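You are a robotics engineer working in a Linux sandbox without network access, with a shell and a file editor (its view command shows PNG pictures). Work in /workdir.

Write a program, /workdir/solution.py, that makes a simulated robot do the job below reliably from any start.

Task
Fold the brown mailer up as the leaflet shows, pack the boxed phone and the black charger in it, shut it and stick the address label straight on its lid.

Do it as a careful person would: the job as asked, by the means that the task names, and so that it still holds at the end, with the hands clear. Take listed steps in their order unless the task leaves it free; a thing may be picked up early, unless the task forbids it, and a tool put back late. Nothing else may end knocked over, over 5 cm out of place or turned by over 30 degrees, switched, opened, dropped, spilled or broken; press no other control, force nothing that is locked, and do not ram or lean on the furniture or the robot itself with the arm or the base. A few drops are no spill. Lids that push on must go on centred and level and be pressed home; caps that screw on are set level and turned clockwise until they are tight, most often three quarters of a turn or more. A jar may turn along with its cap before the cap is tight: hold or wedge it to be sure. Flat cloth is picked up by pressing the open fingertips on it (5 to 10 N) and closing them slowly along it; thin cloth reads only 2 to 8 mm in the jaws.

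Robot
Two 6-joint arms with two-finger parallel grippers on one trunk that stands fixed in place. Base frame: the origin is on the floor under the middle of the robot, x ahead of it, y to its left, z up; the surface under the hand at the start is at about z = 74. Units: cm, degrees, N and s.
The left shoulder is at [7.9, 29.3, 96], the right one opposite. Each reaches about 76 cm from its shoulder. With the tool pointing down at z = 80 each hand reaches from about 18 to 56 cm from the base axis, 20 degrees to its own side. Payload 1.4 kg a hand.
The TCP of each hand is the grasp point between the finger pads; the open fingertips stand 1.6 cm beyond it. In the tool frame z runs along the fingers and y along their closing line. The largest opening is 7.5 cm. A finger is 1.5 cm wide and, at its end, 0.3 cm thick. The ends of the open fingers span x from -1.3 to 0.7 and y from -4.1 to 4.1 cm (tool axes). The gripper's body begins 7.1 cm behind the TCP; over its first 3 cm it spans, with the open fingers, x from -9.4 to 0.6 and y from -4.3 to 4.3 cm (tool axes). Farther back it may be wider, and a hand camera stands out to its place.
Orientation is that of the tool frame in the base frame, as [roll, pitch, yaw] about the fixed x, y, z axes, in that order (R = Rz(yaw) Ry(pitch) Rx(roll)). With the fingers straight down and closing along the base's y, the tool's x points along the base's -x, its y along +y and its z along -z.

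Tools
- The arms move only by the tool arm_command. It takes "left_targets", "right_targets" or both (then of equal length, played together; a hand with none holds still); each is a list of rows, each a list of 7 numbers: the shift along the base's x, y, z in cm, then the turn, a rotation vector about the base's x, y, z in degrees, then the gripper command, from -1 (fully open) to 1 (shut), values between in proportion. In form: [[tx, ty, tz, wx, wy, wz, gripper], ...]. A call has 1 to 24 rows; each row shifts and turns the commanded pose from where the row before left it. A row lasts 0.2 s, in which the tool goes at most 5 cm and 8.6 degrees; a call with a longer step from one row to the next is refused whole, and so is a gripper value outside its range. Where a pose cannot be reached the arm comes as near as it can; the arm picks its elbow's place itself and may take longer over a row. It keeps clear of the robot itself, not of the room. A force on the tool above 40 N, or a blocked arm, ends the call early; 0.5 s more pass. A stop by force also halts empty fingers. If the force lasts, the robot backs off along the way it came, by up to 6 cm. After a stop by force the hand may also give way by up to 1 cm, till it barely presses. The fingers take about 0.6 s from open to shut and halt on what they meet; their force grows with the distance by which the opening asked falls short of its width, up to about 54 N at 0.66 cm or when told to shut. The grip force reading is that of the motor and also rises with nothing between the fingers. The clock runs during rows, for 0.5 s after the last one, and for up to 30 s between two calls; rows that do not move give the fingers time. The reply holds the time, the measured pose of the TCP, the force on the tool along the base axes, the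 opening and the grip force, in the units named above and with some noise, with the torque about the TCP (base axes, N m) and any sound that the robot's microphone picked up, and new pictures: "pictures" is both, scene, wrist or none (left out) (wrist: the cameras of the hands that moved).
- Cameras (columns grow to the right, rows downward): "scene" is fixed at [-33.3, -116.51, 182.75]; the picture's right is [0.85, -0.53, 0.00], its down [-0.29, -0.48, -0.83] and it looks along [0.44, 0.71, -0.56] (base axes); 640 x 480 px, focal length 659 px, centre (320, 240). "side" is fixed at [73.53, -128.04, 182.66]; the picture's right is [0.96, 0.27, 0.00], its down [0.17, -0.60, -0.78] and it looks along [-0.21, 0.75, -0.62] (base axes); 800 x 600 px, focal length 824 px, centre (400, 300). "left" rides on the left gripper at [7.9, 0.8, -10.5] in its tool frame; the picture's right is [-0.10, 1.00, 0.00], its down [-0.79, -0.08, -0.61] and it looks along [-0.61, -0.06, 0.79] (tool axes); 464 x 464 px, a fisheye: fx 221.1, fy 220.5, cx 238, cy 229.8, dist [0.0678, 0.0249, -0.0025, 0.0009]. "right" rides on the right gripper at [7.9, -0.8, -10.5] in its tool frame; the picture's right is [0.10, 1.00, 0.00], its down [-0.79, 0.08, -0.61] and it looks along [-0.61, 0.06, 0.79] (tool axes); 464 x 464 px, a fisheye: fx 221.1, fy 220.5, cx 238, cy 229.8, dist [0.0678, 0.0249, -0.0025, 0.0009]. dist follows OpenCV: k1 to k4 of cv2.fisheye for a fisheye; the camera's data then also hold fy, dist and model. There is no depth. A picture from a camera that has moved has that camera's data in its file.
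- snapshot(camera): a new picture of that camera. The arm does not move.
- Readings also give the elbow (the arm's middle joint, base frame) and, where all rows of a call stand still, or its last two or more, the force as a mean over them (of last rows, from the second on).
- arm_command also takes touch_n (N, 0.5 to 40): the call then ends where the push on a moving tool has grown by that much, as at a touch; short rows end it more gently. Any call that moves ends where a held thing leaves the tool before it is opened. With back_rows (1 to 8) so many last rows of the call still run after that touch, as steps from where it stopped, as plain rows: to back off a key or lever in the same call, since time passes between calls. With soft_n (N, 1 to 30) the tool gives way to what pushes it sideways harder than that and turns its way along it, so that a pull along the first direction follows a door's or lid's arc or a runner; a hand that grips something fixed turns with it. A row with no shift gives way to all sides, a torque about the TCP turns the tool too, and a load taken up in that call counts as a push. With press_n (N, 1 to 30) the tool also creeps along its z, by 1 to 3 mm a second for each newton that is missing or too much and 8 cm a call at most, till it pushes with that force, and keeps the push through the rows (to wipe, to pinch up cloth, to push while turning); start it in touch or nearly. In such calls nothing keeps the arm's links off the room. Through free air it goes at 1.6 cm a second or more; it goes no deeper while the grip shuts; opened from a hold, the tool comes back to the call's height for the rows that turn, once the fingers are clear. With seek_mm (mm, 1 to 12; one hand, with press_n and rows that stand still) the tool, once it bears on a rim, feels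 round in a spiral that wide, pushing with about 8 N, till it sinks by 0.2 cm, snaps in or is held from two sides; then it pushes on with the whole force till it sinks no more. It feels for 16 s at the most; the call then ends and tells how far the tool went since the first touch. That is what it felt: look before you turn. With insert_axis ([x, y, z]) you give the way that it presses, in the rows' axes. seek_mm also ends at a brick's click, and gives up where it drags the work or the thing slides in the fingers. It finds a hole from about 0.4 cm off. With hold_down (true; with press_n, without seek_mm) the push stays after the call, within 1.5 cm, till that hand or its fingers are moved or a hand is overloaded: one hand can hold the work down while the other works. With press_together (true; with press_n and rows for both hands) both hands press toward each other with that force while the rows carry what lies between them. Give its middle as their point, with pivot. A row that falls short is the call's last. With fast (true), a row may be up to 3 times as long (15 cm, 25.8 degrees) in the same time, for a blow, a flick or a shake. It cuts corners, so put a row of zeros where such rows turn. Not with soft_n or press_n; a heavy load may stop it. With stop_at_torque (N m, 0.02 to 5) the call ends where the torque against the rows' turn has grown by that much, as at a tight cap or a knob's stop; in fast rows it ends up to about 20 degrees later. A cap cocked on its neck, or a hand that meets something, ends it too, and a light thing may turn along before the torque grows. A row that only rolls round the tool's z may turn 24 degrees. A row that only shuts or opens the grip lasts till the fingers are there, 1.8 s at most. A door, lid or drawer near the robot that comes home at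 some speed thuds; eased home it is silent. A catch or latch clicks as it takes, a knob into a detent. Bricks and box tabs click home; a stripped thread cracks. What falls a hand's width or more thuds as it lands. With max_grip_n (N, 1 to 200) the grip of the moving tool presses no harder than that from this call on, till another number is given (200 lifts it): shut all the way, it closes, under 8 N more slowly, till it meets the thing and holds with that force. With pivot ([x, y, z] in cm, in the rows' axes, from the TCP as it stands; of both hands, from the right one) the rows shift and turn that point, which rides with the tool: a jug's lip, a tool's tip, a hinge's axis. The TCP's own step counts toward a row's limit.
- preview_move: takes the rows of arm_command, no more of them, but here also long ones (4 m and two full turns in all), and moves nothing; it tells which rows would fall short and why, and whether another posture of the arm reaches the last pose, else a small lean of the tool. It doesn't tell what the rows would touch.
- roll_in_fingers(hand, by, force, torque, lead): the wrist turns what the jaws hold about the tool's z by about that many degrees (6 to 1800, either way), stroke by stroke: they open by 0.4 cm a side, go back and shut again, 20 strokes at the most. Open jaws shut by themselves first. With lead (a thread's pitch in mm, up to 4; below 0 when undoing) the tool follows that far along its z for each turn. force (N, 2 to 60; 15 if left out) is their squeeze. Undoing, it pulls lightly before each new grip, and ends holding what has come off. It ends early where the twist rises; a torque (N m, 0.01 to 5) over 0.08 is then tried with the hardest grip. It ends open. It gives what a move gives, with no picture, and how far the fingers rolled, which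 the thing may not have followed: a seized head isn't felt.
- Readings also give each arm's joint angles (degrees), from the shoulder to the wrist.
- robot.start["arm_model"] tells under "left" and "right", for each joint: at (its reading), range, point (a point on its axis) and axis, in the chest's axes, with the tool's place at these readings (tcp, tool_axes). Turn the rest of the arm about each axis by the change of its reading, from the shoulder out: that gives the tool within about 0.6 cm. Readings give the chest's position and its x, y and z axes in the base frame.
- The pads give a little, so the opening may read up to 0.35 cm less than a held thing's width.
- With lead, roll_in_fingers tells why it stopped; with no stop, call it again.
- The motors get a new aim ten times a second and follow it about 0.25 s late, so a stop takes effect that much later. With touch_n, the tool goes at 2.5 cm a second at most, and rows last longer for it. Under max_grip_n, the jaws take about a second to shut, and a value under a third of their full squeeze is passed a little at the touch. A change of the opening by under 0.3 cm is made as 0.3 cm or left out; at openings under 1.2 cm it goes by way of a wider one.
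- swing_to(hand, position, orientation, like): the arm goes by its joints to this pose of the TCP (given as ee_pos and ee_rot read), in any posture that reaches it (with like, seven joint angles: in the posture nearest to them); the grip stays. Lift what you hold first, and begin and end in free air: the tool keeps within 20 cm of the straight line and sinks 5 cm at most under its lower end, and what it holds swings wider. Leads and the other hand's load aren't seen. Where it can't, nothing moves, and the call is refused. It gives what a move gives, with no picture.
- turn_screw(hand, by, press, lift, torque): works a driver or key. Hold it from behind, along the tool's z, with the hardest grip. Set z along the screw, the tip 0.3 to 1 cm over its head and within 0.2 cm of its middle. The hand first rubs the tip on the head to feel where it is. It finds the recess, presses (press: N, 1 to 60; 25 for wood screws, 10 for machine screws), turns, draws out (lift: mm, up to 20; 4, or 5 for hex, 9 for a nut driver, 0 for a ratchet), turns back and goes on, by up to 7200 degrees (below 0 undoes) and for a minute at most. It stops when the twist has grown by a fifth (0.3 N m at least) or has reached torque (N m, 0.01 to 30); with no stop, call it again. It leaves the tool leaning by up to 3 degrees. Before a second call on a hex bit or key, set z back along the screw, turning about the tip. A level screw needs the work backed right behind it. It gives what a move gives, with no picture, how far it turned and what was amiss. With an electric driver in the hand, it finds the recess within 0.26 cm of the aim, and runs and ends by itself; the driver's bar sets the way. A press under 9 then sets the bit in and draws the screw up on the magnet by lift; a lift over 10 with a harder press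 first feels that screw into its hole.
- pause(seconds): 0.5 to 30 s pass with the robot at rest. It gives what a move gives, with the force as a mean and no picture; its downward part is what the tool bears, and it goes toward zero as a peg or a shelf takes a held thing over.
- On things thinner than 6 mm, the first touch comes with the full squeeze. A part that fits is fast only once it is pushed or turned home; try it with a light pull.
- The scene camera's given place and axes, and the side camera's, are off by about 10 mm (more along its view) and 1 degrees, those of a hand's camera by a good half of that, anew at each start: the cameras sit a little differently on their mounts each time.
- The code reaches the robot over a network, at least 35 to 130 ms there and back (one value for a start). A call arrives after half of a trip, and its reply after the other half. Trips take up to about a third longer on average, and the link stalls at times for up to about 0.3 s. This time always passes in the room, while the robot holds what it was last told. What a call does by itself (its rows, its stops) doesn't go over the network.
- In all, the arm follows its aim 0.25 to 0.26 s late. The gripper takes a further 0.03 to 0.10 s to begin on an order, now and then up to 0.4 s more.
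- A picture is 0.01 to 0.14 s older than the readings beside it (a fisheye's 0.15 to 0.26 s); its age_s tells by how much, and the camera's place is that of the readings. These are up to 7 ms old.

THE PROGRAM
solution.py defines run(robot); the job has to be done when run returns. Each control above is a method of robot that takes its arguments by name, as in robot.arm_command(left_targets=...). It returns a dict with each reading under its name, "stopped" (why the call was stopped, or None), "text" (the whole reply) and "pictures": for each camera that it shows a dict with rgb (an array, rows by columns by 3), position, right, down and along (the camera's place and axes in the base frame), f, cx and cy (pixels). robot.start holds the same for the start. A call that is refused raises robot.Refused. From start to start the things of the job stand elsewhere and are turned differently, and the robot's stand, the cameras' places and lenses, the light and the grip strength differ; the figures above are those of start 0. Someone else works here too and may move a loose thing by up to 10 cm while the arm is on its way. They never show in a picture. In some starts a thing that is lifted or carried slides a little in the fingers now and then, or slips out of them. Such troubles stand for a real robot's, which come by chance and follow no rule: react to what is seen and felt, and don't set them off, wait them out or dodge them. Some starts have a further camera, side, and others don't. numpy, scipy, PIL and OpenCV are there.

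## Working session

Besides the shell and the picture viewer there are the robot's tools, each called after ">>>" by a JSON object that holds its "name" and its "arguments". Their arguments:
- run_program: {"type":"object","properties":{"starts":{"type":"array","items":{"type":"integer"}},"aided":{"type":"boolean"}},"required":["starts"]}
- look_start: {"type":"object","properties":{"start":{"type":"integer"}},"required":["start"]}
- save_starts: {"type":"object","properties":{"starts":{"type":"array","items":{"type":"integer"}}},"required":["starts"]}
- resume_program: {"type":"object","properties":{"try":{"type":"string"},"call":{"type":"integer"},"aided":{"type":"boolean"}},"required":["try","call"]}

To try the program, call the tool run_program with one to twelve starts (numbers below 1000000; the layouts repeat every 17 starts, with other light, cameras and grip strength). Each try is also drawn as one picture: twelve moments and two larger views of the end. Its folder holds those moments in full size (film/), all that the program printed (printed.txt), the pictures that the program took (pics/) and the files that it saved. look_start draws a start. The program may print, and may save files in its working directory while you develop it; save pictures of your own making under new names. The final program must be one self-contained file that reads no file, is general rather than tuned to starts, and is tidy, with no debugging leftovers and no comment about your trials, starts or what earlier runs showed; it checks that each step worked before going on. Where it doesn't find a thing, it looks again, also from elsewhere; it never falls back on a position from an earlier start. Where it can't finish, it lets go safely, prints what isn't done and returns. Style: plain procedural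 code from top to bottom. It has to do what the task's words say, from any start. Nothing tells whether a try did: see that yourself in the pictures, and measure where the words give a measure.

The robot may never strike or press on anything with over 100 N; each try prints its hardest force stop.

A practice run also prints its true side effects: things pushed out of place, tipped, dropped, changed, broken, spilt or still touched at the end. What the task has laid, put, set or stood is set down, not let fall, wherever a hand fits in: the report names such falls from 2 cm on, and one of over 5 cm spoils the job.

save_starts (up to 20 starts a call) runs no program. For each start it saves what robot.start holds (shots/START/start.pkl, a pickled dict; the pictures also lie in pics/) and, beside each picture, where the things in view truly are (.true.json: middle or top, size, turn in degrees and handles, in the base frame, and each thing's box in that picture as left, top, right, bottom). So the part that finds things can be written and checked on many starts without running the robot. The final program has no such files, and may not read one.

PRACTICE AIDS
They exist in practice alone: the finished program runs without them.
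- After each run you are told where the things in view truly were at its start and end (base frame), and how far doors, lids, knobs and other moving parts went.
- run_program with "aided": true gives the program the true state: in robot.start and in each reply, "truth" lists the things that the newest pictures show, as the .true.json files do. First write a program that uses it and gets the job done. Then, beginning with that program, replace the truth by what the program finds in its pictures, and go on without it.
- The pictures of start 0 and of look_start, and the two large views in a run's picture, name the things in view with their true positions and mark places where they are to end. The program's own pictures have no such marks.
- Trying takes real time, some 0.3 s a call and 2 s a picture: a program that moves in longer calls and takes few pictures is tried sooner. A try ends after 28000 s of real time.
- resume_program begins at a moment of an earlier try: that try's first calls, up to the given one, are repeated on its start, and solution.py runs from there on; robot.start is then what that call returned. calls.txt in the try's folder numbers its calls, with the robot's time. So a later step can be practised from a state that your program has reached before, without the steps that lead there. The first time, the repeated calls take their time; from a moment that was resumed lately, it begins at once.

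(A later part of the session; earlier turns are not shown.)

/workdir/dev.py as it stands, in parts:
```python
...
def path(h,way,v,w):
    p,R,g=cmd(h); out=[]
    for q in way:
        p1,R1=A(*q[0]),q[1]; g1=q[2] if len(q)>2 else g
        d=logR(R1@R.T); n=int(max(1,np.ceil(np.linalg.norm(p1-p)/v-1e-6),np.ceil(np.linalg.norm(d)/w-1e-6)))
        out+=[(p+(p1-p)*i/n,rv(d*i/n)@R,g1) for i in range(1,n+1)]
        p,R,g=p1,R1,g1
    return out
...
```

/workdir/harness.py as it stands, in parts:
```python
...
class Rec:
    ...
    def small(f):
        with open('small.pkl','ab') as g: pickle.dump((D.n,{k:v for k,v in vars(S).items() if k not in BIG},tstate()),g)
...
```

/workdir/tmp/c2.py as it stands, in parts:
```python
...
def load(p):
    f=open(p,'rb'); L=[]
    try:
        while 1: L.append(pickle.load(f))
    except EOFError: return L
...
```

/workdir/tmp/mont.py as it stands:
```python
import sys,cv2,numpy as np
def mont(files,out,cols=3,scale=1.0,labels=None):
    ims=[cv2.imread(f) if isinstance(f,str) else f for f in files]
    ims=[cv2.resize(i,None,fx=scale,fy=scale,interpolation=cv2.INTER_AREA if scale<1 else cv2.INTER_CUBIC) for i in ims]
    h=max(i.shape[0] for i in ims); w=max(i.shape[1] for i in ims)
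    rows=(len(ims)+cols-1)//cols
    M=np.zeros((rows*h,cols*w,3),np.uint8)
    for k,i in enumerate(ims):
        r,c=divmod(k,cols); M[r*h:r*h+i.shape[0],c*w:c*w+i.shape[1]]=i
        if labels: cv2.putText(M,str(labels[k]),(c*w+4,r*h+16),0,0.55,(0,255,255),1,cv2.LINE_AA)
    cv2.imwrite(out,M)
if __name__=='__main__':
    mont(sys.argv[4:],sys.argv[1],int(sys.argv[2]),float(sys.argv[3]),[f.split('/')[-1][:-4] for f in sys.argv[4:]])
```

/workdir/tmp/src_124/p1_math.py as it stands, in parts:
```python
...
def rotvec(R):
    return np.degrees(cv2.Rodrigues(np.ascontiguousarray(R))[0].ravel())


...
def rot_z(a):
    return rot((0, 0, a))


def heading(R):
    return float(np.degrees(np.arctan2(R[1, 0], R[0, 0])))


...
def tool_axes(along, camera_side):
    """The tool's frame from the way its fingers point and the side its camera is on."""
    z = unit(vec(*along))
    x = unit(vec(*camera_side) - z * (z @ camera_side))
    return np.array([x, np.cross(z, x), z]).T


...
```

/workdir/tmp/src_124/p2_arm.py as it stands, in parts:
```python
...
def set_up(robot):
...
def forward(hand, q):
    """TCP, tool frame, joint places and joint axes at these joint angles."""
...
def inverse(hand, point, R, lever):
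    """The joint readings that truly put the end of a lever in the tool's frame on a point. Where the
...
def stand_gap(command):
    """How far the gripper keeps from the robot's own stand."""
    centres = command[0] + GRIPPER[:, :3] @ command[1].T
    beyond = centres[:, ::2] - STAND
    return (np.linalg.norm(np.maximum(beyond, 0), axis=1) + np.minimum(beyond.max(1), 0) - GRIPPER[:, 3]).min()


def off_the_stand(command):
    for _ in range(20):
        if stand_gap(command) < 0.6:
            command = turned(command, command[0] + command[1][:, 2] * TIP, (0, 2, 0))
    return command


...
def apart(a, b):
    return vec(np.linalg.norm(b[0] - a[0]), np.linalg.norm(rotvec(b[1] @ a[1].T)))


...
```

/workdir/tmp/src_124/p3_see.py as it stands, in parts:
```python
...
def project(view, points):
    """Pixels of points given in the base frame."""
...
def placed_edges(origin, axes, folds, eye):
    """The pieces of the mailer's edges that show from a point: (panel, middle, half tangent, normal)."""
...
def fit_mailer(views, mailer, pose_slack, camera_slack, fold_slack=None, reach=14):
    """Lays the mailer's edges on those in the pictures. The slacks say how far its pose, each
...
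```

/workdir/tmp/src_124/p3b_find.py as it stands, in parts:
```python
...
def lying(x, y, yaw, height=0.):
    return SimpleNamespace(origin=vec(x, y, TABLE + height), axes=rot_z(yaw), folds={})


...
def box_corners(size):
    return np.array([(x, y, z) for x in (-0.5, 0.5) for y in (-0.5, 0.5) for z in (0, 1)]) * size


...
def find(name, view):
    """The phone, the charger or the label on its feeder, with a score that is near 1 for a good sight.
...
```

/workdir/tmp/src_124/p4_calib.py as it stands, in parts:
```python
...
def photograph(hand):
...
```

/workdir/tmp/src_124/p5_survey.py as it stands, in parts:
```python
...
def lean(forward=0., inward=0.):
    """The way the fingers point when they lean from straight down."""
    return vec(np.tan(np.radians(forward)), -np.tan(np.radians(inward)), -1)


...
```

View /workdir/tmp/a.png

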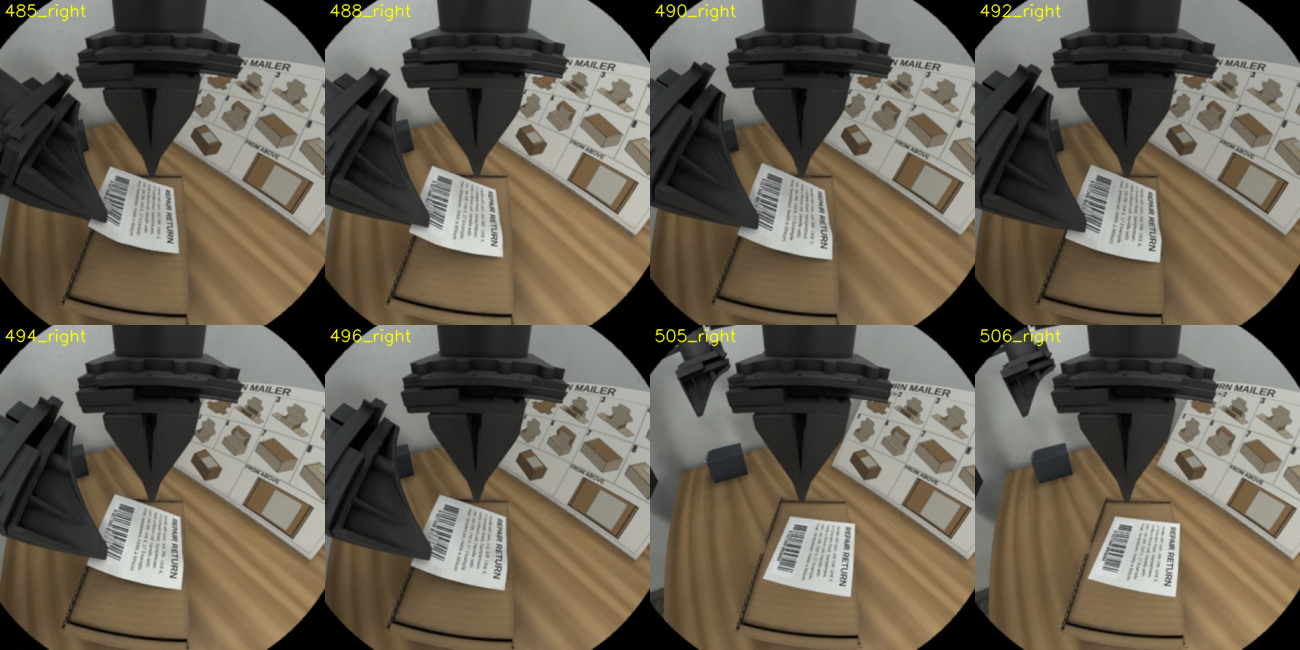

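```bash
cd /workdir; for s in 110 113 115 117 126 133; do echo "-- $s"; sed -n '/== 20/,$p' runs/124_start$s/log.txt | grep 'LOOK label' | sed 's/  */ /g; s/M([^)]*) lid=[A-Za-z0-9]* //; s/ fd.*//' | cut -c1-150; done; python - <<'E'
import pickle,glob
for s in (110,113,115,117,119,126,133):
    g=open(f'/workdir/runs/124_start{s}/small.pkl','rb'); last=None
    while True:
        try: last=pickle.load(g)
        except EOFError: break
    print(s,last[1].get('label_grasp'))
E
```

```text
-- 110
 LOOK label 0.68 [ 0.83 -1. 2.65] [1.2 5.6 1.9] | T L[43.0, 2.0, 84.3] rel[ 0.8 -1.1] yaw3 t4 z[83.2, 85.5]
 LOOK label 0.7 [ 0.2 -0.84 2.09] [1.3 2.5 0.7] | T L[42.7, 2.4, 84.0] rel[ 0.3 -1. ] yaw2 t4 z[82.9, 85.1]
 LOOK label 0.75 [-0.09 -1.2 1.27] [-1.4 1.1 0.2] | T L[42.4, 2.5, 83.0] rel[-0. -1.1] yaw1 t3 z[82.0, 84.1]
 LOOK label 0.96 [-0.27 -1.2 0.25] [ 0.1 -0.5 1.1] | T L[42.2, 2.6, 80.6] rel[-0.2 -1.2] yaw1 t3 z[80.4, 80.8]
 LOOK label 0.95 [-0.28 -1.2 0.23] [ 0.1 -0.3 0.9] | T L[42.2, 2.6, 80.6] rel[-0.1 -1.1] yaw1 t3 z[80.4, 80.8]
-- 113
 LOOK label 0.53 [ 0.5 -0.37 2.69] [3.1 6.7 3.1] | T L[44.0, 3.2, 84.5] rel[ 0.2 -0.5] yaw5 t30 z[82.1, 86.9]
 LOOK label 0.52 [ 0.07 -0.92 2.3 ] [1.6 5.1 1.2] | T L[43.4, 2.8, 84.3] rel[-0.1 -1.2] yaw2 t30 z[81.9, 86.7]
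 LOOK label 0.53 [-0.01 -0.9 1.1 ] [-0.1 4.8 0.5] | T L[43.5, 2.8, 83.1] rel[ 0. -1.1] yaw2 t30 z[80.7, 85.5]
 LOOK label 0.95 [-0.2 -1.31 0.08] [ 1.3 -0.6 -0.1] | T L[43.3, 3.0, 80.7] rel[-0.2 -1. ] yaw0 t3 z[80.4, 81.0]
 LOOK label 0.96 [-0.22 -1.3 0.08] [ 1.1 -0.4 0.1] | T L[43.3, 2.9, 80.6] rel[-0.1 -1.1] yaw0 t3 z[80.4, 80.8]
-- 115
 LOOK label 0.74 [ 0.2 -0.58 2.04] [-0.8 14.3 1.7] | T L[44.8, 1.6, 83.2] rel[ 0.6 -0.1] yaw2 t26 z[80.8, 85.6]
 LOOK label 0.79 [ 0.3 -0.76 2.12] [ 0.1 17. 2.8] | T L[44.8, 1.5, 83.2] rel[ 0.7 -0.2] yaw1 t26 z[80.8, 85.6]
 LOOK label 0.87 [ 0.04 -1.17 1.71] [ 0.5 18.8 1.3] | T L[44.2, 1.4, 82.9] rel[ 0.3 -0.7] yaw-1 t25 z[80.8, 85.0]
 LOOK label 0.88 [ 0.1 -1.46 1.65] [ 0.2 18.7 0.1] | T L[44.0, 1.2, 82.8] rel[ 0.2 -1. ] yaw-2 t23 z[80.8, 84.9]
 LOOK label 0.96 [ 0.18 -0.98 0.29] [-0.1 -0.5 0.4] | T L[44.0, 1.3, 80.6] rel[ 0.2 -0.9] yaw0 t3 z[80.4, 80.9]
 LOOK label 0.95 [ 0.16 -0.98 0.27] [-0.2 -0.5 0.3] | T L[44.0, 1.3, 80.6] rel[ 0.2 -0.9] yaw0 t3 z[80.4, 80.8]
-- 117
 LOOK label 0.53 [ 0.84 -0.88 2.81] [5.2 2.3 3.3] | T L[43.3, -3.7, 83.9] rel[ 0.9 -1.1] yaw2 t15 z[82.5, 85.3]
 LOOK label 0.58 [-0.06 -0.99 1.23] [ 2.6 -0.2 0.6] | T L[42.7, -3.2, 82.2] rel[ 0.1 -1.1] yaw0 t13 z[80.8, 83.6]
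 LOOK label 0.61 [-0.01 -1.13 0.84] [-0.5 -1.4 -0.4] | T L[42.7, -3.3, 81.8] rel[ 0.2 -1.2] yaw-1 t13 z[80.4, 83.2]
 LOOK label 0.94 [ 0.06 -1.38 0.33] [ 0.9 -1.6 -1.3] | T L[42.6, -3.4, 80.6] rel[ 0.2 -1.3] yaw-2 t3 z[80.4, 80.8]
 LOOK label 0.94 [ 0.08 -1.38 0.36] [ 0.7 -1.2 -1. ] | T L[42.6, -3.4, 80.6] rel[ 0.2 -1.3] yaw-2 t3 z[80.4, 80.8]
-- 126
 LOOK label 0.54 [ 0.84 -0.92 2.89] [6.1 0.9 4.4] | T L[45.5, 1.9, 83.7] rel[ 0.9 -1. ] yaw2 t15 z[82.3, 85.1]
 LOOK label 0.58 [-0.01 -1.1 1.18] [ 1.7 -1.6 0.5] | T L[44.9, 2.3, 81.9] rel[ 0.2 -1.1] yaw-1 t13 z[80.4, 83.4]
 LOOK label 0.63 [ 0.01 -0.93 0.79] [-0.1 -3.9 -0.4] | T L[45.0, 2.4, 81.8] rel[ 0.2 -1. ] yaw-1 t13 z[80.4, 83.2]
 LOOK label 0.95 [ 0.18 -1.24 0.34] [ 0.1 0. -1.9] | T L[44.7, 2.2, 80.7] rel[ 0.2 -1.2] yaw-2 t3 z[80.4, 80.9]
 LOOK label 0.95 [ 0.19 -1.5 0.31] [ 0.8 -0.1 -2.4] | T L[44.7, 2.2, 80.6] rel[ 0.2 -1.2] yaw-2 t3 z[80.4, 80.8]
-- 133
 LOOK label 0.63 [ 0.44 -0.81 2.98] [1.8 4.4 2.3] | T L[44.3, 1.8, 84.7] rel[ 0.6 -0.8] yaw1 t6 z[83.3, 86.2]
 LOOK label 0.66 [ 0.11 -1.1 2.37] [0.5 2. 0.6] | T L[43.9, 1.8, 84.1] rel[ 0.3 -1. ] yaw0 t7 z[82.7, 85.6]
 LOOK label 0.68 [-0.05 -1.01 1.09] [ 0. 1.1 -0.1] | T L[43.9, 2.0, 82.8] rel[ 0.2 -0.9] yaw0 t7 z[81.3, 84.2]
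 LOOK label 0.95 [ 0.04 -1.21 0.29] [-0.1 -0.2 -0.6] | T L[43.5, 2.0, 80.6] rel[ 0. -1.1] yaw-1 t3 z[80.4, 80.9]
 LOOK label 0.95 [ 0.04 -1.2 0.29] [-0.2 -0.1 -0.5] | T L[43.5, 1.9, 80.6] rel[ 0. -1.1] yaw-1 t3 z[80.4, 80.9]
110 ((0, -1, 0), 22, 38)
113 ((0, -1, 0), 15, 38)
115 ((0, 1, 0), 15, 38)
117 ((0, 1, 0), 15, 38)
119 ((0, -1, 0), 15, 52)
126 ((0, 1, 0), 15, 38)
133 ((0, -1, 0), 15, 52)
```

```bash
cd /workdir; cat > tmp/lf.py <<'E'
import sys,pickle,glob
sys.path[:0]=['/workdir/src','/workdir']
import numpy as np
np.set_printoptions(precision=2,suppress=True,linewidth=220,legacy='1.25')
import p9_main as M
from p9_main import *
def loadv(run):
    g=open(glob.glob(f'/workdir/runs/{run}*')[0]+'/views.pkl','rb'); out=[]
    while True:
        try: out.append(pickle.load(g))
        except EOFError: return out
start=pickle.load(open(sorted(glob.glob('/workdir/shots/*/start.pkl'))[0],'rb'))
class R:
    def __init__(f): f.start=start
    def snapshot(f,camera): return {'pictures':{camera:f.pic}}
rob=R(); set_up(rob)
def view_of(e):
    n,step,wh,hand,pic,reading,err,mailer,truth=e
    rob.pic=pic; S.reading=reading; S.error=err; S.mailer=mailer
    return photograph(hand)
if __name__=='__main__':
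  for run in sys.argv[1:]:
    for e in loadv(run):
        if 'lid_face' in e[2] or ('label_taken' in e[2].split('>')[-1] or 'label_on_lid' in e[2].split('>')[-1]):
            v=view_of(e); res=[]
            for dv,dz in product((0,-1,1),(0,-1,1)):
                g=SimpleNamespace(**vars(S.mailer)); g.origin=g.origin+g.axes@(0,dv,dz)
                box,_=fit_mailer([v],g,vec(0.6,0.6,0.4,1.5,1.5,2),np.full(6,1e-3),{'lid':1.5,'back':1.5})
                res.append((round(box.score,1),round(box.match,2),(box.origin-S.mailer.origin)@S.mailer.axes,rotvec(S.mailer.axes.T@box.axes)))
            b=max(res,key=lambda r:r[0])
            print(run,e[0],e[2][-22:],'first',*res[0],'| best',*b)
E
python tmp/lf.py 124_start1{10,13,15,17,19,26,33}
```

```text
124_start110 425 mpt:66>label_taken:128 first 35.8 0.61 [0.36 0.15 0.32] [ 0.63  0.61 -0.4 ] | best 37.7 0.62 [0.38 0.14 0.35] [ 0.58  0.51 -0.37]
124_start110 440 pt:66>label_on_lid:163 first 27.9 0.55 [0.25 0.21 0.29] [ 0.78  0.45 -0.54] | best 29.1 0.55 [0.3  0.17 0.43] [ 0.57  0.47 -0.56]
124_start110 456 t:174>label_on_lid:163 first 33.7 0.59 [0.45 0.18 0.33] [ 0.71  0.27 -0.61] | best 33.7 0.59 [0.45 0.18 0.33] [ 0.71  0.27 -0.61]
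124_start113 437 mpt:66>label_taken:128 first 27.0 0.55 [0.39 0.39 0.23] [ 0.82 -0.54 -0.42] | best 33.5 0.6 [0.41 0.38 0.37] [-0.59 -0.09 -0.14]
124_start113 452 pt:66>label_on_lid:163 first 34.6 0.59 [0.42 0.43 0.36] [-0.61 -0.48 -0.2 ] | best 36.8 0.61 [0.41 0.43 0.43] [-0.61 -0.13 -0.22]
124_start113 468 t:174>label_on_lid:163 first 40.8 0.65 [0.55 0.45 0.32] [-0.35 -0.17 -0.34] | best 40.8 0.65 [0.55 0.45 0.32] [-0.35 -0.17 -0.34]
124_start115 442 mpt:66>label_taken:128 first 35.9 0.6 [0.14 0.31 0.41] [ 0.93  0.01 -0.35] | best 36.4 0.61 [0.17 0.28 0.5 ] [ 0.81 -0.26 -0.36]
124_start115 459 pt:66>label_on_lid:163 first 29.2 0.55 [ 0.04 -0.03  0.34] [ 1.13 -0.13 -0.91] | best 35.1 0.59 [-0.22  0.48 -0.67] [ 2.09 -0.68 -0.81]
124_start115 475 t:174>label_on_lid:163 first 40.7 0.61 [ 0.27 -0.1   0.3 ] [ 1.16  0.07 -0.95] | best 40.7 0.61 [ 0.27 -0.1   0.3 ] [ 1.16  0.07 -0.95]
124_start117 453 mpt:66>label_taken:128 first 36.4 0.6 [0.24 0.17 0.15] [0.79 0.47 0.15] | best 37.3 0.61 [0.27 0.12 0.3 ] [ 0.55  0.16 -0.06]
124_start117 468 pt:66>label_on_lid:163 first 31.8 0.58 [ 0.11  0.11 -0.13] [ 0.01 -0.04  0.13] | best 33.7 0.59 [0.27 0.14 0.34] [ 0.53  0.03 -0.11]
124_start117 484 t:174>label_on_lid:163 first 30.2 0.56 [ 0.27  0.06 -0.18] [ 0.09 -0.46 -0.11] | best 34.4 0.58 [0.42 0.09 0.3 ] [ 0.63 -0.01 -0.26]
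124_start119 432 mpt:66>label_taken:128 first 28.7 0.55 [0.3  0.27 0.34] [1.06 0.48 0.05] | best 29.0 0.55 [0.28 0.27 0.46] [-0.59  0.29  0.05]
124_start119 453 pt:66>label_on_lid:163 first 23.3 0.51 [-0.29  0.5  -0.7 ] [ 1.88  0.4  -0.78] | best 37.5 0.64 [ 0.2  -1.01  0.59] [ 0.04 -0.12 -0.76]
124_start119 469 t:174>label_on_lid:163 first 28.5 0.54 [-0.11  0.27 -0.6 ] [ 0.74 -0.13 -1.17] | best 33.0 0.65 [ 0.26 -0.98  0.44] [ 0.51  0.05 -0.92]
124_start119 484 t:174>label_on_lid:163 first 27.8 0.53 [-0.1   0.35 -0.74] [ 1.5   0.06 -0.87] | best 30.7 0.61 [ 0.33 -1.04  0.5 ] [ 0.39 -0.03 -0.96]
124_start119 499 t:174>label_on_lid:163 first 21.0 0.49 [-0.12  0.41 -0.69] [ 1.47 -0.01 -1.45] | best 34.9 0.62 [ 0.36 -1.06  0.58] [ 0.1  -0.01 -0.97]
124_start119 514 t:174>label_on_lid:163 first 23.3 0.5 [-0.08  0.41 -0.76] [ 1.83  0.21 -1.  ] | best 29.9 0.55 [-0.11  0.45 -0.85] [ 2.1   0.15 -0.94]
124_start126 466 mpt:66>label_taken:128 first 24.7 0.54 [ 0.09  0.21 -0.06] [ 0.42 -0.06 -0.07] | best 25.7 0.54 [ 0.05  0.24 -0.17] [ 0.54 -0.26 -0.  ]
124_start126 481 pt:66>label_on_lid:163 first 24.6 0.52 [0.16 0.25 0.22] [ 0.9  -0.08 -0.5 ] | best 28.6 0.55 [0.17 0.28 0.24] [-0.53 -0.19 -0.07]
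124_start126 497 t:174>label_on_lid:163 first 32.5 0.57 [0.25 0.3  0.18] [-0.45 -0.04 -0.1 ] | best 32.5 0.57 [0.25 0.3  0.18] [-0.45 -0.04 -0.1 ]
124_start133 516 mpt:66>label_taken:128 first 28.8 0.57 [0.3  0.16 0.24] [ 0.77 -0.05 -0.26] | best 30.0 0.57 [0.31 0.14 0.33] [ 0.67 -0.14 -0.3 ]
124_start133 531 pt:66>label_on_lid:163 first 34.7 0.6 [0.13 0.12 0.23] [ 0.73 -0.11 -0.07] | best 34.7 0.6 [0.13 0.12 0.23] [ 0.73 -0.11 -0.07]
124_start133 547 t:174>label_on_lid:163 first 34.0 0.58 [0.28 0.06 0.2 ] [ 0.82 -0.1  -0.18] | best 34.0 0.58 [0.28 0.06 0.2 ] [ 0.82 -0.1  -0.18]
```

```bash
cd /workdir; cat > tmp/lf2.py <<'E'
from lf import *
from mont import mont
def overlay(e,box,v,scale=3,crop=(130,60,400,330)):
    im=cv2.resize(e[4]['rgb'][...,::-1].astype(np.uint8),None,fx=scale,fy=scale,interpolation=cv2.INTER_CUBIC)
    im=np.clip(im*1.5,0,255).astype(np.uint8)
    if box is not None:
        panel,points,halves,_=placed_edges(box.origin,box.axes,box.folds,v.position)
        for p,a,b in zip(panel,project(v,points-halves*.6),project(v,points+halves*.6)):
            col=(0,0,255) if NAMES[p]=='lid' else (0,255,0)
            cv2.line(im,tuple(np.round((a+.5)*scale).astype(int)),tuple(np.round((b+.5)*scale).astype(int)),col,1)
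    return im[::-1,::-1][crop[1]*scale:crop[3]*scale,crop[0]*scale:crop[2]*scale].copy()
if __name__=='__main__':
    ims=[]
    e=[e for e in loadv('124_start119') if e[0]==432][0]; v=view_of(e); print(S.mailer.origin,heading(S.mailer.axes),S.mailer.folds,e[-1]['brown mailer'])
    ims.append(overlay(e,None,v,2,(60,200,340,464)))
    for dv,dz in ((0,0),(-1.3,0.3)):
        g=SimpleNamespace(**vars(S.mailer)); g.origin=g.origin+g.axes@(0,dv,dz)
        box,_=fit_mailer([v],g,vec(0.6,0.6,0.4,1.5,1.5,2),np.full(6,1e-3),{'lid':1.5,'back':1.5},reach=8)
        print(box.score,box.match,(box.origin-S.mailer.origin)@S.mailer.axes); ims.append(overlay(e,box,v,2,(60,200,340,464)))
    mont(ims,'/workdir/tmp/a.png',3,1.,['raw','a','b'])
E
cd tmp; python lf2.py
```

```text
[43.59  2.49 74.02] -38.43864464447607 {'right back ear': 90, 'left back ear': 90, 'base': 0, 'back': 90.39604318465526, 'front': 90.2612902668317, 'left front ear': 90, 'right front ear': 90, 'right wall': 90, 'right rim': 82, 'right liner': 98, 'left wall': 90, 'left rim': 82, 'left liner': 98, 'left wing': 92.8734747256265, 'lid': 91.09303715134821, 'right wing': 94.11073430424844, 'flap': 85.51603966419407} {'name': 'brown mailer', 'centre': [43.7, 2.6, 74.1], 'size': [19.6, 10.8, 0.3], 'yaw': -128.0, 'tilt': 0, 'foot_top_z': [74.0, 74.3]}
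28.311002067389463 0.5446428150416461 [0.3  0.28 0.34]
12.209676752104528 0.4483681651805589 [ 0.37 -1.19  0.52]
```

View /workdir/tmp/a.png

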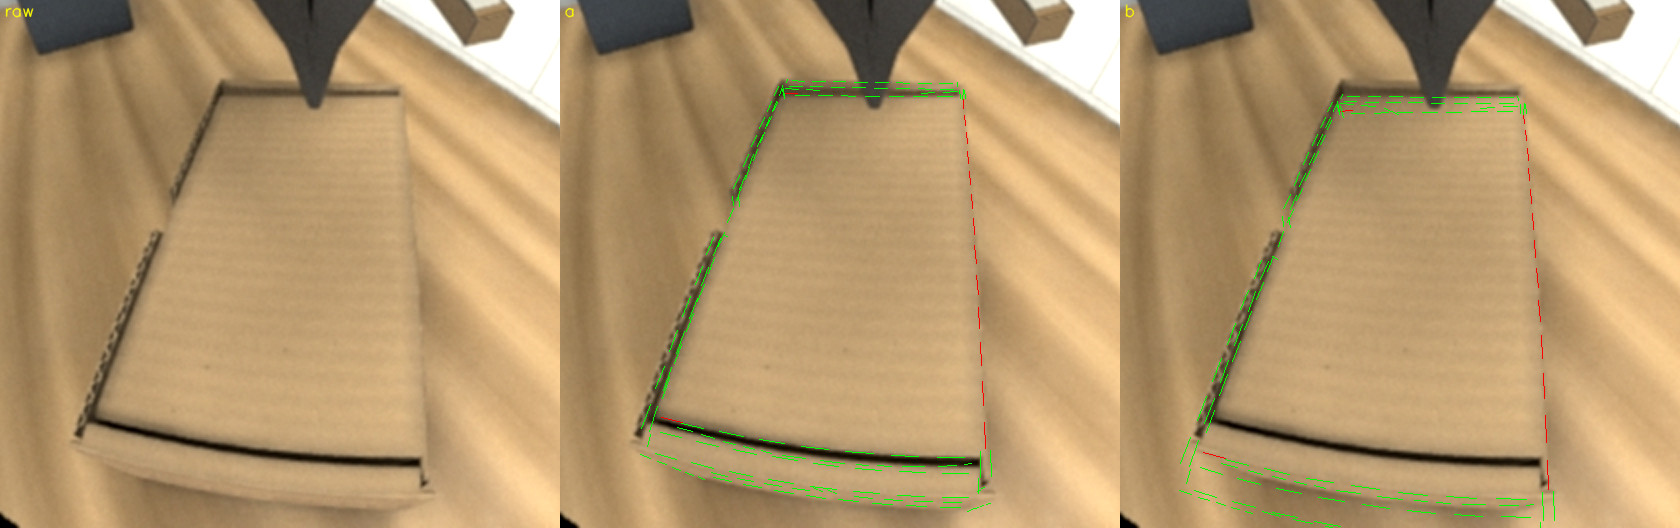

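```bash
cd /workdir/tmp; grep -E 'find charger|^==|rouble' ../runs/124_start133/log.txt | cut -c1-150 | sed -n 1,60p; cat > ch.py <<'E'
from lf2 import *
ims=[];names=[]
for run in sys.argv[1:]:
  for e in loadv(run):
    if e[1]=='pack the charger' and ('spot' in e[2] or 'pick' in e[2]):
        v=view_of(e); t=find('charger',v); T=e[-1]['black charger']
        print(e[0],e[2],round(t.score,2),round(t.match,2),round(t.seen,2),t.origin[:2],round(heading(t.axes)),T['centre'],T['yaw'])
        im=e[4]['rgb'][...,::-1].astype(np.uint8).copy()
        for p in project(v,t.origin+box_corners(SIZE['charger'])@t.axes.T): cv2.circle(im,tuple(np.round(p).astype(int)),1,(0,0,255),-1)
        ims.append(im[::-1,::-1].copy()); names.append(str(e[0]))
k=[0,1,2,len(ims)//2,len(ims)//2+1,len(ims)-3,len(ims)-2,len(ims)-1]
mont([ims[i] for i in k],'/workdir/tmp/a.png',4,0.9,[names[i] for i in k])
E
python ch.py 124_start133
```

```text
== 0 find the things @1
== 1 make room @51
   LOOK find charger 0.66 [ 42.5 -17.2] -2 | T [43.8, -17.0, 75.0] -5.0 0
   LOOK find charger 0.77 [ 42.5 -17.4] -4 | T [43.8, -17.0, 75.0] -5.0 0
   LOOK find charger 0.58 [ 50.  -22.9] -2 | T [51.4, -22.5, 75.0] -1.0 0
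== 2 fold a back ear @89
== 3 slide the blank to its place @103
== 4 fold the other back ear @116
== 5 crease the back wall @130
== 6 lift the front wall @143
== 7 fold the front wall @165
== 8 fold the left front ear @194
== 9 fold the right front ear @213
== 10 roll the right side in @232
== 11 roll the left side in @276
== 12 pack the phone @306
== 13 pack the charger @326
   LOOK find charger 0.53 [ 50.1 -23.1] -1 | T [51.4, -22.5, 75.0] -1.0 0
   LOOK find charger 0.04 [73.4 -8.7] 12 | T [51.4, -22.5, 75.0] -1.0 0
   LOOK find charger 0.55 [ 50.1 -22.9] 1 | T [51.4, -22.5, 75.0] -1.0 0
   LOOK find charger 0.04 [73.6 -7.1] 14 | T [51.4, -22.5, 75.0] -1.0 0
   LOOK find charger 0.54 [ 50.1 -22.9] 1 | T [51.4, -22.5, 75.0] -1.0 0
   LOOK find charger 0.04 [73.2 -7.3] 14 | T [51.4, -22.5, 75.0] -1.0 0
   LOOK find charger 0.53 [ 50.1 -22.9] 2 | T [51.4, -22.5, 75.0] -1.0 0
   LOOK find charger 0.04 [72.1 -7.6] 15 | T [51.4, -22.5, 75.0] -1.0 0
   LOOK find charger 0.57 [ 50.1 -22.8] 2 | T [51.4, -22.5, 75.0] -1.0 0
Trouble trying to pack the charger: the charger is not in the fingers
   LOOK find charger 0.45 [ 57.5 -22.4] -1 | T [58.8, -21.8, 75.0] 0.0 0
   LOOK find charger 0.41 [ 57.4 -22.3] 3 | T [58.8, -21.8, 75.0] 0.0 0
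   LOOK find charger 0.08 [36.1  7.9] 38 | T [58.8, -21.8, 75.0] 0.0 0
Trouble trying to pack the charger: the charger was not found
   LOOK find charger 0.33 [ 57.5 -22.4] 0 | T [58.8, -21.8, 75.0] 0.0 0
   LOOK find charger 0.41 [ 57.4 -22.3] 2 | T [58.8, -21.8, 75.0] 0.0 0
   LOOK find charger 0.12 [36.5  7.5] 47 | T [58.8, -21.8, 75.0] 0.0 0
Trouble trying to pack the charger: the charger was not found
   LOOK find charger 0.46 [ 57.5 -22.4] 0 | T [58.8, -21.8, 75.0] 0.0 0
   LOOK find charger 0.83 [ 59.5 -22.2] -1 | T [58.8, -21.8, 75.0] 0.0 0
   LOOK find charger 0.76 [ 57.3 -22.3] -1 | T [58.8, -21.8, 75.0] 0.0 0
   LOOK find charger 0.8 [ 58.2 -22.2] -1 | T [58.8, -21.8, 75.0] 0.0 0
== 14 fold the left wing @411
== 15 fold the right wing @426
== 16 fold the flap @441
== 17 tuck the flap in @454
== 18 shut the lid @474
== 19 turn the box @482
== 20 take the label @501
== 21 lay the label on the lid @519
== 22 press the label on straight @533
329 pick:120>spot:83 0.53 0.72 0.56 [ 50.09 -23.08] -1 [51.4, -22.5, 75.0] -1.0
331 pack:15>pick:127 0.04 0.23 0.11 [73.36 -8.67] 12 [51.4, -22.5, 75.0] -1.0
333 pick:128>spot:83 0.55 0.71 0.57 [ 50.08 -22.86] 1 [51.4, -22.5, 75.0] -1.0
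335 pack:15>pick:127 0.04 0.21 0.11 [73.61 -7.06] 14 [51.4, -22.5, 75.0] -1.0
337 pick:128>spot:83 0.54 0.71 0.57 [ 50.09 -22.88] 1 [51.4, -22.5, 75.0] -1.0
339 pack:15>pick:127 0.04 0.22 0.11 [73.25 -7.34] 14 [51.4, -22.5, 75.0] -1.0
341 pick:128>spot:83 0.53 0.71 0.57 [ 50.08 -22.85] 2 [51.4, -22.5, 75.0] -1.0
343 pack:15>pick:127 0.04 0.2 0.13 [72.05 -7.59] 15 [51.4, -22.5, 75.0] -1.0
345 pick:128>spot:83 0.57 0.73 0.57 [ 50.07 -22.85] 2 [51.4, -22.5, 75.0] -1.0
360 pick:120>spot:83 0.45 0.61 0.44 [ 57.54 -22.4 ] -1 [58.8, -21.8, 75.0] 0.0
362 pick:120>spot:83 0.41 0.58 0.42 [ 57.45 -22.31] 3 [58.8, -21.8, 75.0] 0.0
364 pick:120>spot:83 0.09 0.11 0.56 [35.65  8.45] 40 [58.8, -21.8, 75.0] 0.0
375 pick:120>spot:83 0.33 0.57 0.35 [ 57.53 -22.44] 0 [58.8, -21.8, 75.0] 0.0
377 pick:120>spot:83 0.41 0.58 0.42 [ 57.42 -22.34] 2 [58.8, -21.8, 75.0] 0.0
379 pick:120>spot:83 0.12 0.13 0.62 [36.56  7.55] 47 [58.8, -21.8, 75.0] 0.0
390 pick:120>spot:83 0.46 0.61 0.45 [ 57.51 -22.43] 0 [58.8, -21.8, 75.0] 0.0
392 pack:15>pick:127 0.83 0.83 0.71 [ 59.52 -22.18] -1 [58.8, -21.8, 75.0] 0.0
394 pack:15>pick:127 0.76 0.76 0.71 [ 57.26 -22.34] -1 [58.8, -21.8, 75.0] 0.0
396 pack:15>pick:127 0.8 0.8 0.7 [ 58.19 -22.17] -1 [58.8, -21.8, 75.0] 0.0
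```

View /workdir/tmp/a.png

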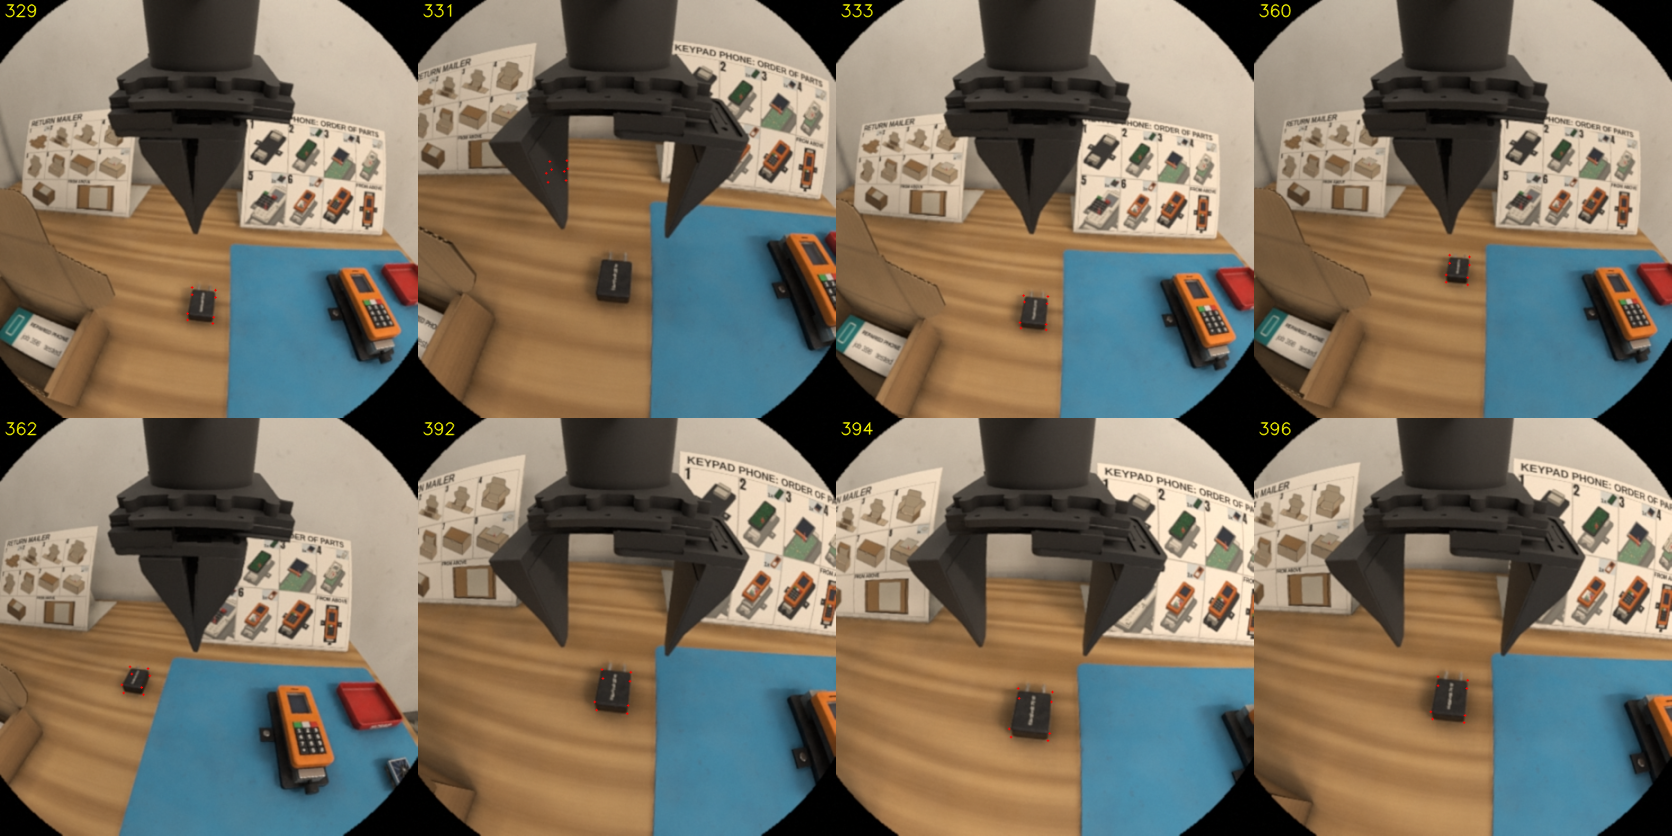

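```bash
cd /workdir/tmp; grep -E 'find charger|NOTE|rouble' ../runs/124_start114/log.txt | cut -c1-150 | head; cat > gr.py <<'E'
from lf import *
e=loadv('124_start114')[-1]; S.error=e[6]
for x,y,yaw in ((22.2,-23.7,88),(21,-24,88),(21,-24,0),(21,-24,45),(21,-24,135),(24,-31,88),(19,-24,88)):
    print(x,y,yaw)
    t=lying(x,y,yaw)
    for turn in (0,180):
        out=[]
        for tilt in (-24,-18,-12,-6,0,6,12,18,24,30,36):
            axes=rot_z(yaw+turn); point=vec(x,y,74.3)
            R=axes@tool_axes(lean(tilt,0),FRONT); q,miss,ln=inverse('right',point,R,vec(0,0,TIP))
            c=(*forward('right',q)[:2],0); c2=off_the_stand(c)
            out.append(f'{tilt}:{miss:.1f}/{ln:.0f}/{stand_gap(c):.1f}/{apart(c,c2)[1]:.0f}')
        print('  ',turn,*out)
E
python gr.py
```

```text
   NOTE phone 0.91 [ 36.3 -21.1] -21 | T [37.2, -20.5, 74.8] 160.0
   NOTE charger 0.75 [ 21.5 -24.7] -92 | T [22.2, -23.7, 75.0] 88.0
   NOTE label 0.92 [39.7 46.6] -9 | T [40.1, 47.1, 81.5] -98.0
   NOTE mailer [25.3  6.6] -15 20 left place [33.  0.] [38.  0.] | T M(25.9,6.7,-15,t0) 
   LOOK find charger 0.68 [ 21.1 -24.8] -92 | T [22.2, -23.7, 75.0] 88.0 0
Trouble trying to make room: the charger lies out of reach
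   LOOK find charger 0.65 [ 21.1 -24.9] -93 | T [22.2, -23.7, 75.0] 88.0 0
   NOTE phone 0.92 [ 36.4 -20.8] -21 | T [37.2, -20.5, 74.8] 160.0
   NOTE charger 0.65 [ 21.1 -24.9] -93 | T [22.2, -23.7, 75.0] 88.0
   NOTE label 0.92 [39.7 46.6] -9 | T [40.1, 47.1, 81.5] -98.0
22.2 -23.7 88
   0 -24:0.0/0/0.2/4 -18:0.0/0/0.2/4 -12:0.0/0/0.2/4 -6:0.0/0/0.3/4 0:0.0/0/0.3/2 6:0.0/0/0.4/2 12:0.0/0/0.4/2 18:0.0/0/0.4/2 24:0.0/0/0.4/2 30:0.0/0/0.4/2 36:0.0/0/0.4/2
   180 -24:0.0/0/0.1/6 -18:0.0/0/0.2/4 -12:0.0/0/0.2/4 -6:0.0/0/0.3/4 0:0.0/0/0.3/2 6:0.0/0/0.4/2 12:0.0/0/0.4/2 18:0.0/1/0.4/2 24:0.0/5/0.5/2 30:0.0/9/0.5/2 36:0.0/13/0.6/0
21 -24 88
   0 -24:0.0/0/-1.1/16 -18:0.0/0/-1.0/14 -12:0.0/0/-1.0/12 -6:0.0/0/-0.9/12 0:0.0/0/-0.9/12 6:0.0/0/-0.8/12 12:0.0/0/-0.8/12 18:0.0/0/-0.8/12 24:0.0/0/-0.7/12 30:0.0/0/-0.8/12 36:0.0/0/-0.8/12
   180 -24:0.0/0/-1.1/16 -18:0.0/0/-1.0/14 -12:0.0/0/-1.0/12 -6:0.0/0/-0.9/12 0:0.0/0/-0.9/12 6:0.0/0/-0.8/12 12:0.0/0/-0.8/12 18:0.0/1/-0.8/12 24:0.0/5/-0.7/10 30:0.0/10/-0.6/10 36:0.0/14/-0.5/10
21 -24 0
   0 -24:0.0/0/3.7/0 -18:0.0/0/2.6/0 -12:0.0/0/1.6/0 -6:0.0/0/0.9/0 0:0.0/0/0.1/4 6:0.0/0/-0.8/10 12:0.0/0/-1.9/14 18:0.0/0/-3.2/20 24:0.0/0/-4.5/24 30:0.0/4/-5.2/28 36:0.0/8/-6.1/30
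   180 -24:1.5/37/-7.7/40 -18:1.0/37/-7.7/40 -12:1.7/40/-4.2/40 -6:1.8/46/-6.0/40 0:1.9/48/-7.3/40 6:0.1/45/-7.1/40 12:0.1/48/-6.0/40 18:0.1/50/-4.9/36 24:0.1/53/-3.7/28 30:0.1/55/-2.3/20 36:0.1/56/-1.0/10
21 -24 45
   0 -24:0.0/0/2.5/0 -18:0.0/0/2.4/0 -12:0.0/0/1.9/0 -6:0.0/0/1.4/0 0:0.0/0/0.3/2 6:0.0/0/-0.6/8 12:0.0/0/-1.7/16 18:0.0/0/-2.9/22 24:0.0/0/-4.3/28 30:0.0/4/-4.8/30 36:0.0/8/-4.4/32
   180 -24:0.0/10/-5.8/40 -18:3.7/5/-5.6/40 -12:1.4/9/-5.4/40 -6:0.0/12/-5.1/38 0:0.2/16/-4.6/34 6:0.0/20/-3.5/28 12:0.0/23/-2.7/22 18:0.0/27/-1.8/16 24:0.0/30/-0.9/10 30:0.0/33/0.1/4 36:0.0/36/1.1/0
21 -24 135
   0 -24:0.0/0/-7.6/40 -18:0.0/0/-7.2/40 -12:0.0/0/-6.6/40 -6:0.0/0/-5.9/40 0:0.0/0/-5.3/34 6:0.0/0/-4.5/30 12:0.0/0/-3.8/24 18:0.0/2/-3.1/20 24:0.0/6/-2.5/16 30:0.0/10/-1.8/14 36:0.0/14/-1.2/10
   180 -24:0.0/0/2.7/0 -18:0.0/0/2.6/0 -12:0.0/0/2.1/0 -6:0.0/0/1.1/0 0:0.0/0/0.2/4 6:0.0/0/-0.8/10 12:0.0/0/-1.8/16 18:0.0/0/-3.1/24 24:0.0/0/-4.4/30 30:0.0/0/-5.9/38 36:0.0/0/-6.8/40
24 -31 88
   0 -24:0.0/0/2.3/0 -18:0.0/0/2.3/0 -12:0.0/0/2.4/0 -6:0.0/0/2.4/0 0:0.0/0/2.4/0 6:0.0/0/2.4/0 12:0.0/0/2.4/0 18:0.0/0/2.3/0 24:0.0/0/2.3/0 30:0.0/0/2.2/0 36:0.0/1/2.1/0
   180 -24:0.0/0/1.8/0 -18:0.0/0/1.9/0 -12:0.0/0/2.0/0 -6:0.0/0/2.1/0 0:0.0/0/2.2/0 6:0.0/0/2.2/0 12:0.0/0/2.3/0 18:0.0/0/2.3/0 24:0.0/0/2.4/0 30:0.0/0/2.4/0 36:0.0/0/2.4/0
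19 -24 88
   0 -24:0.0/0/-3.1/36 -18:0.0/0/-3.1/34 -12:0.0/0/-3.0/32 -6:0.0/0/-2.9/32 0:0.0/0/-2.9/30 6:0.0/0/-2.8/30 12:0.0/0/-2.8/30 18:0.0/0/-2.8/30 24:0.0/0/-2.8/30 30:0.0/0/-2.8/32 36:0.0/0/-2.8/34
   180 -24:0.0/0/-3.2/36 -18:0.0/0/-3.1/34 -12:0.0/0/-3.0/32 -6:0.0/0/-2.9/30 0:0.0/0/-2.8/30 6:0.0/0/-2.8/30 12:0.0/0/-2.8/30 18:0.0/3/-2.7/30 24:0.0/8/-2.6/30 30:0.0/12/-2.5/28 36:0.0/16/-2.3/28
```

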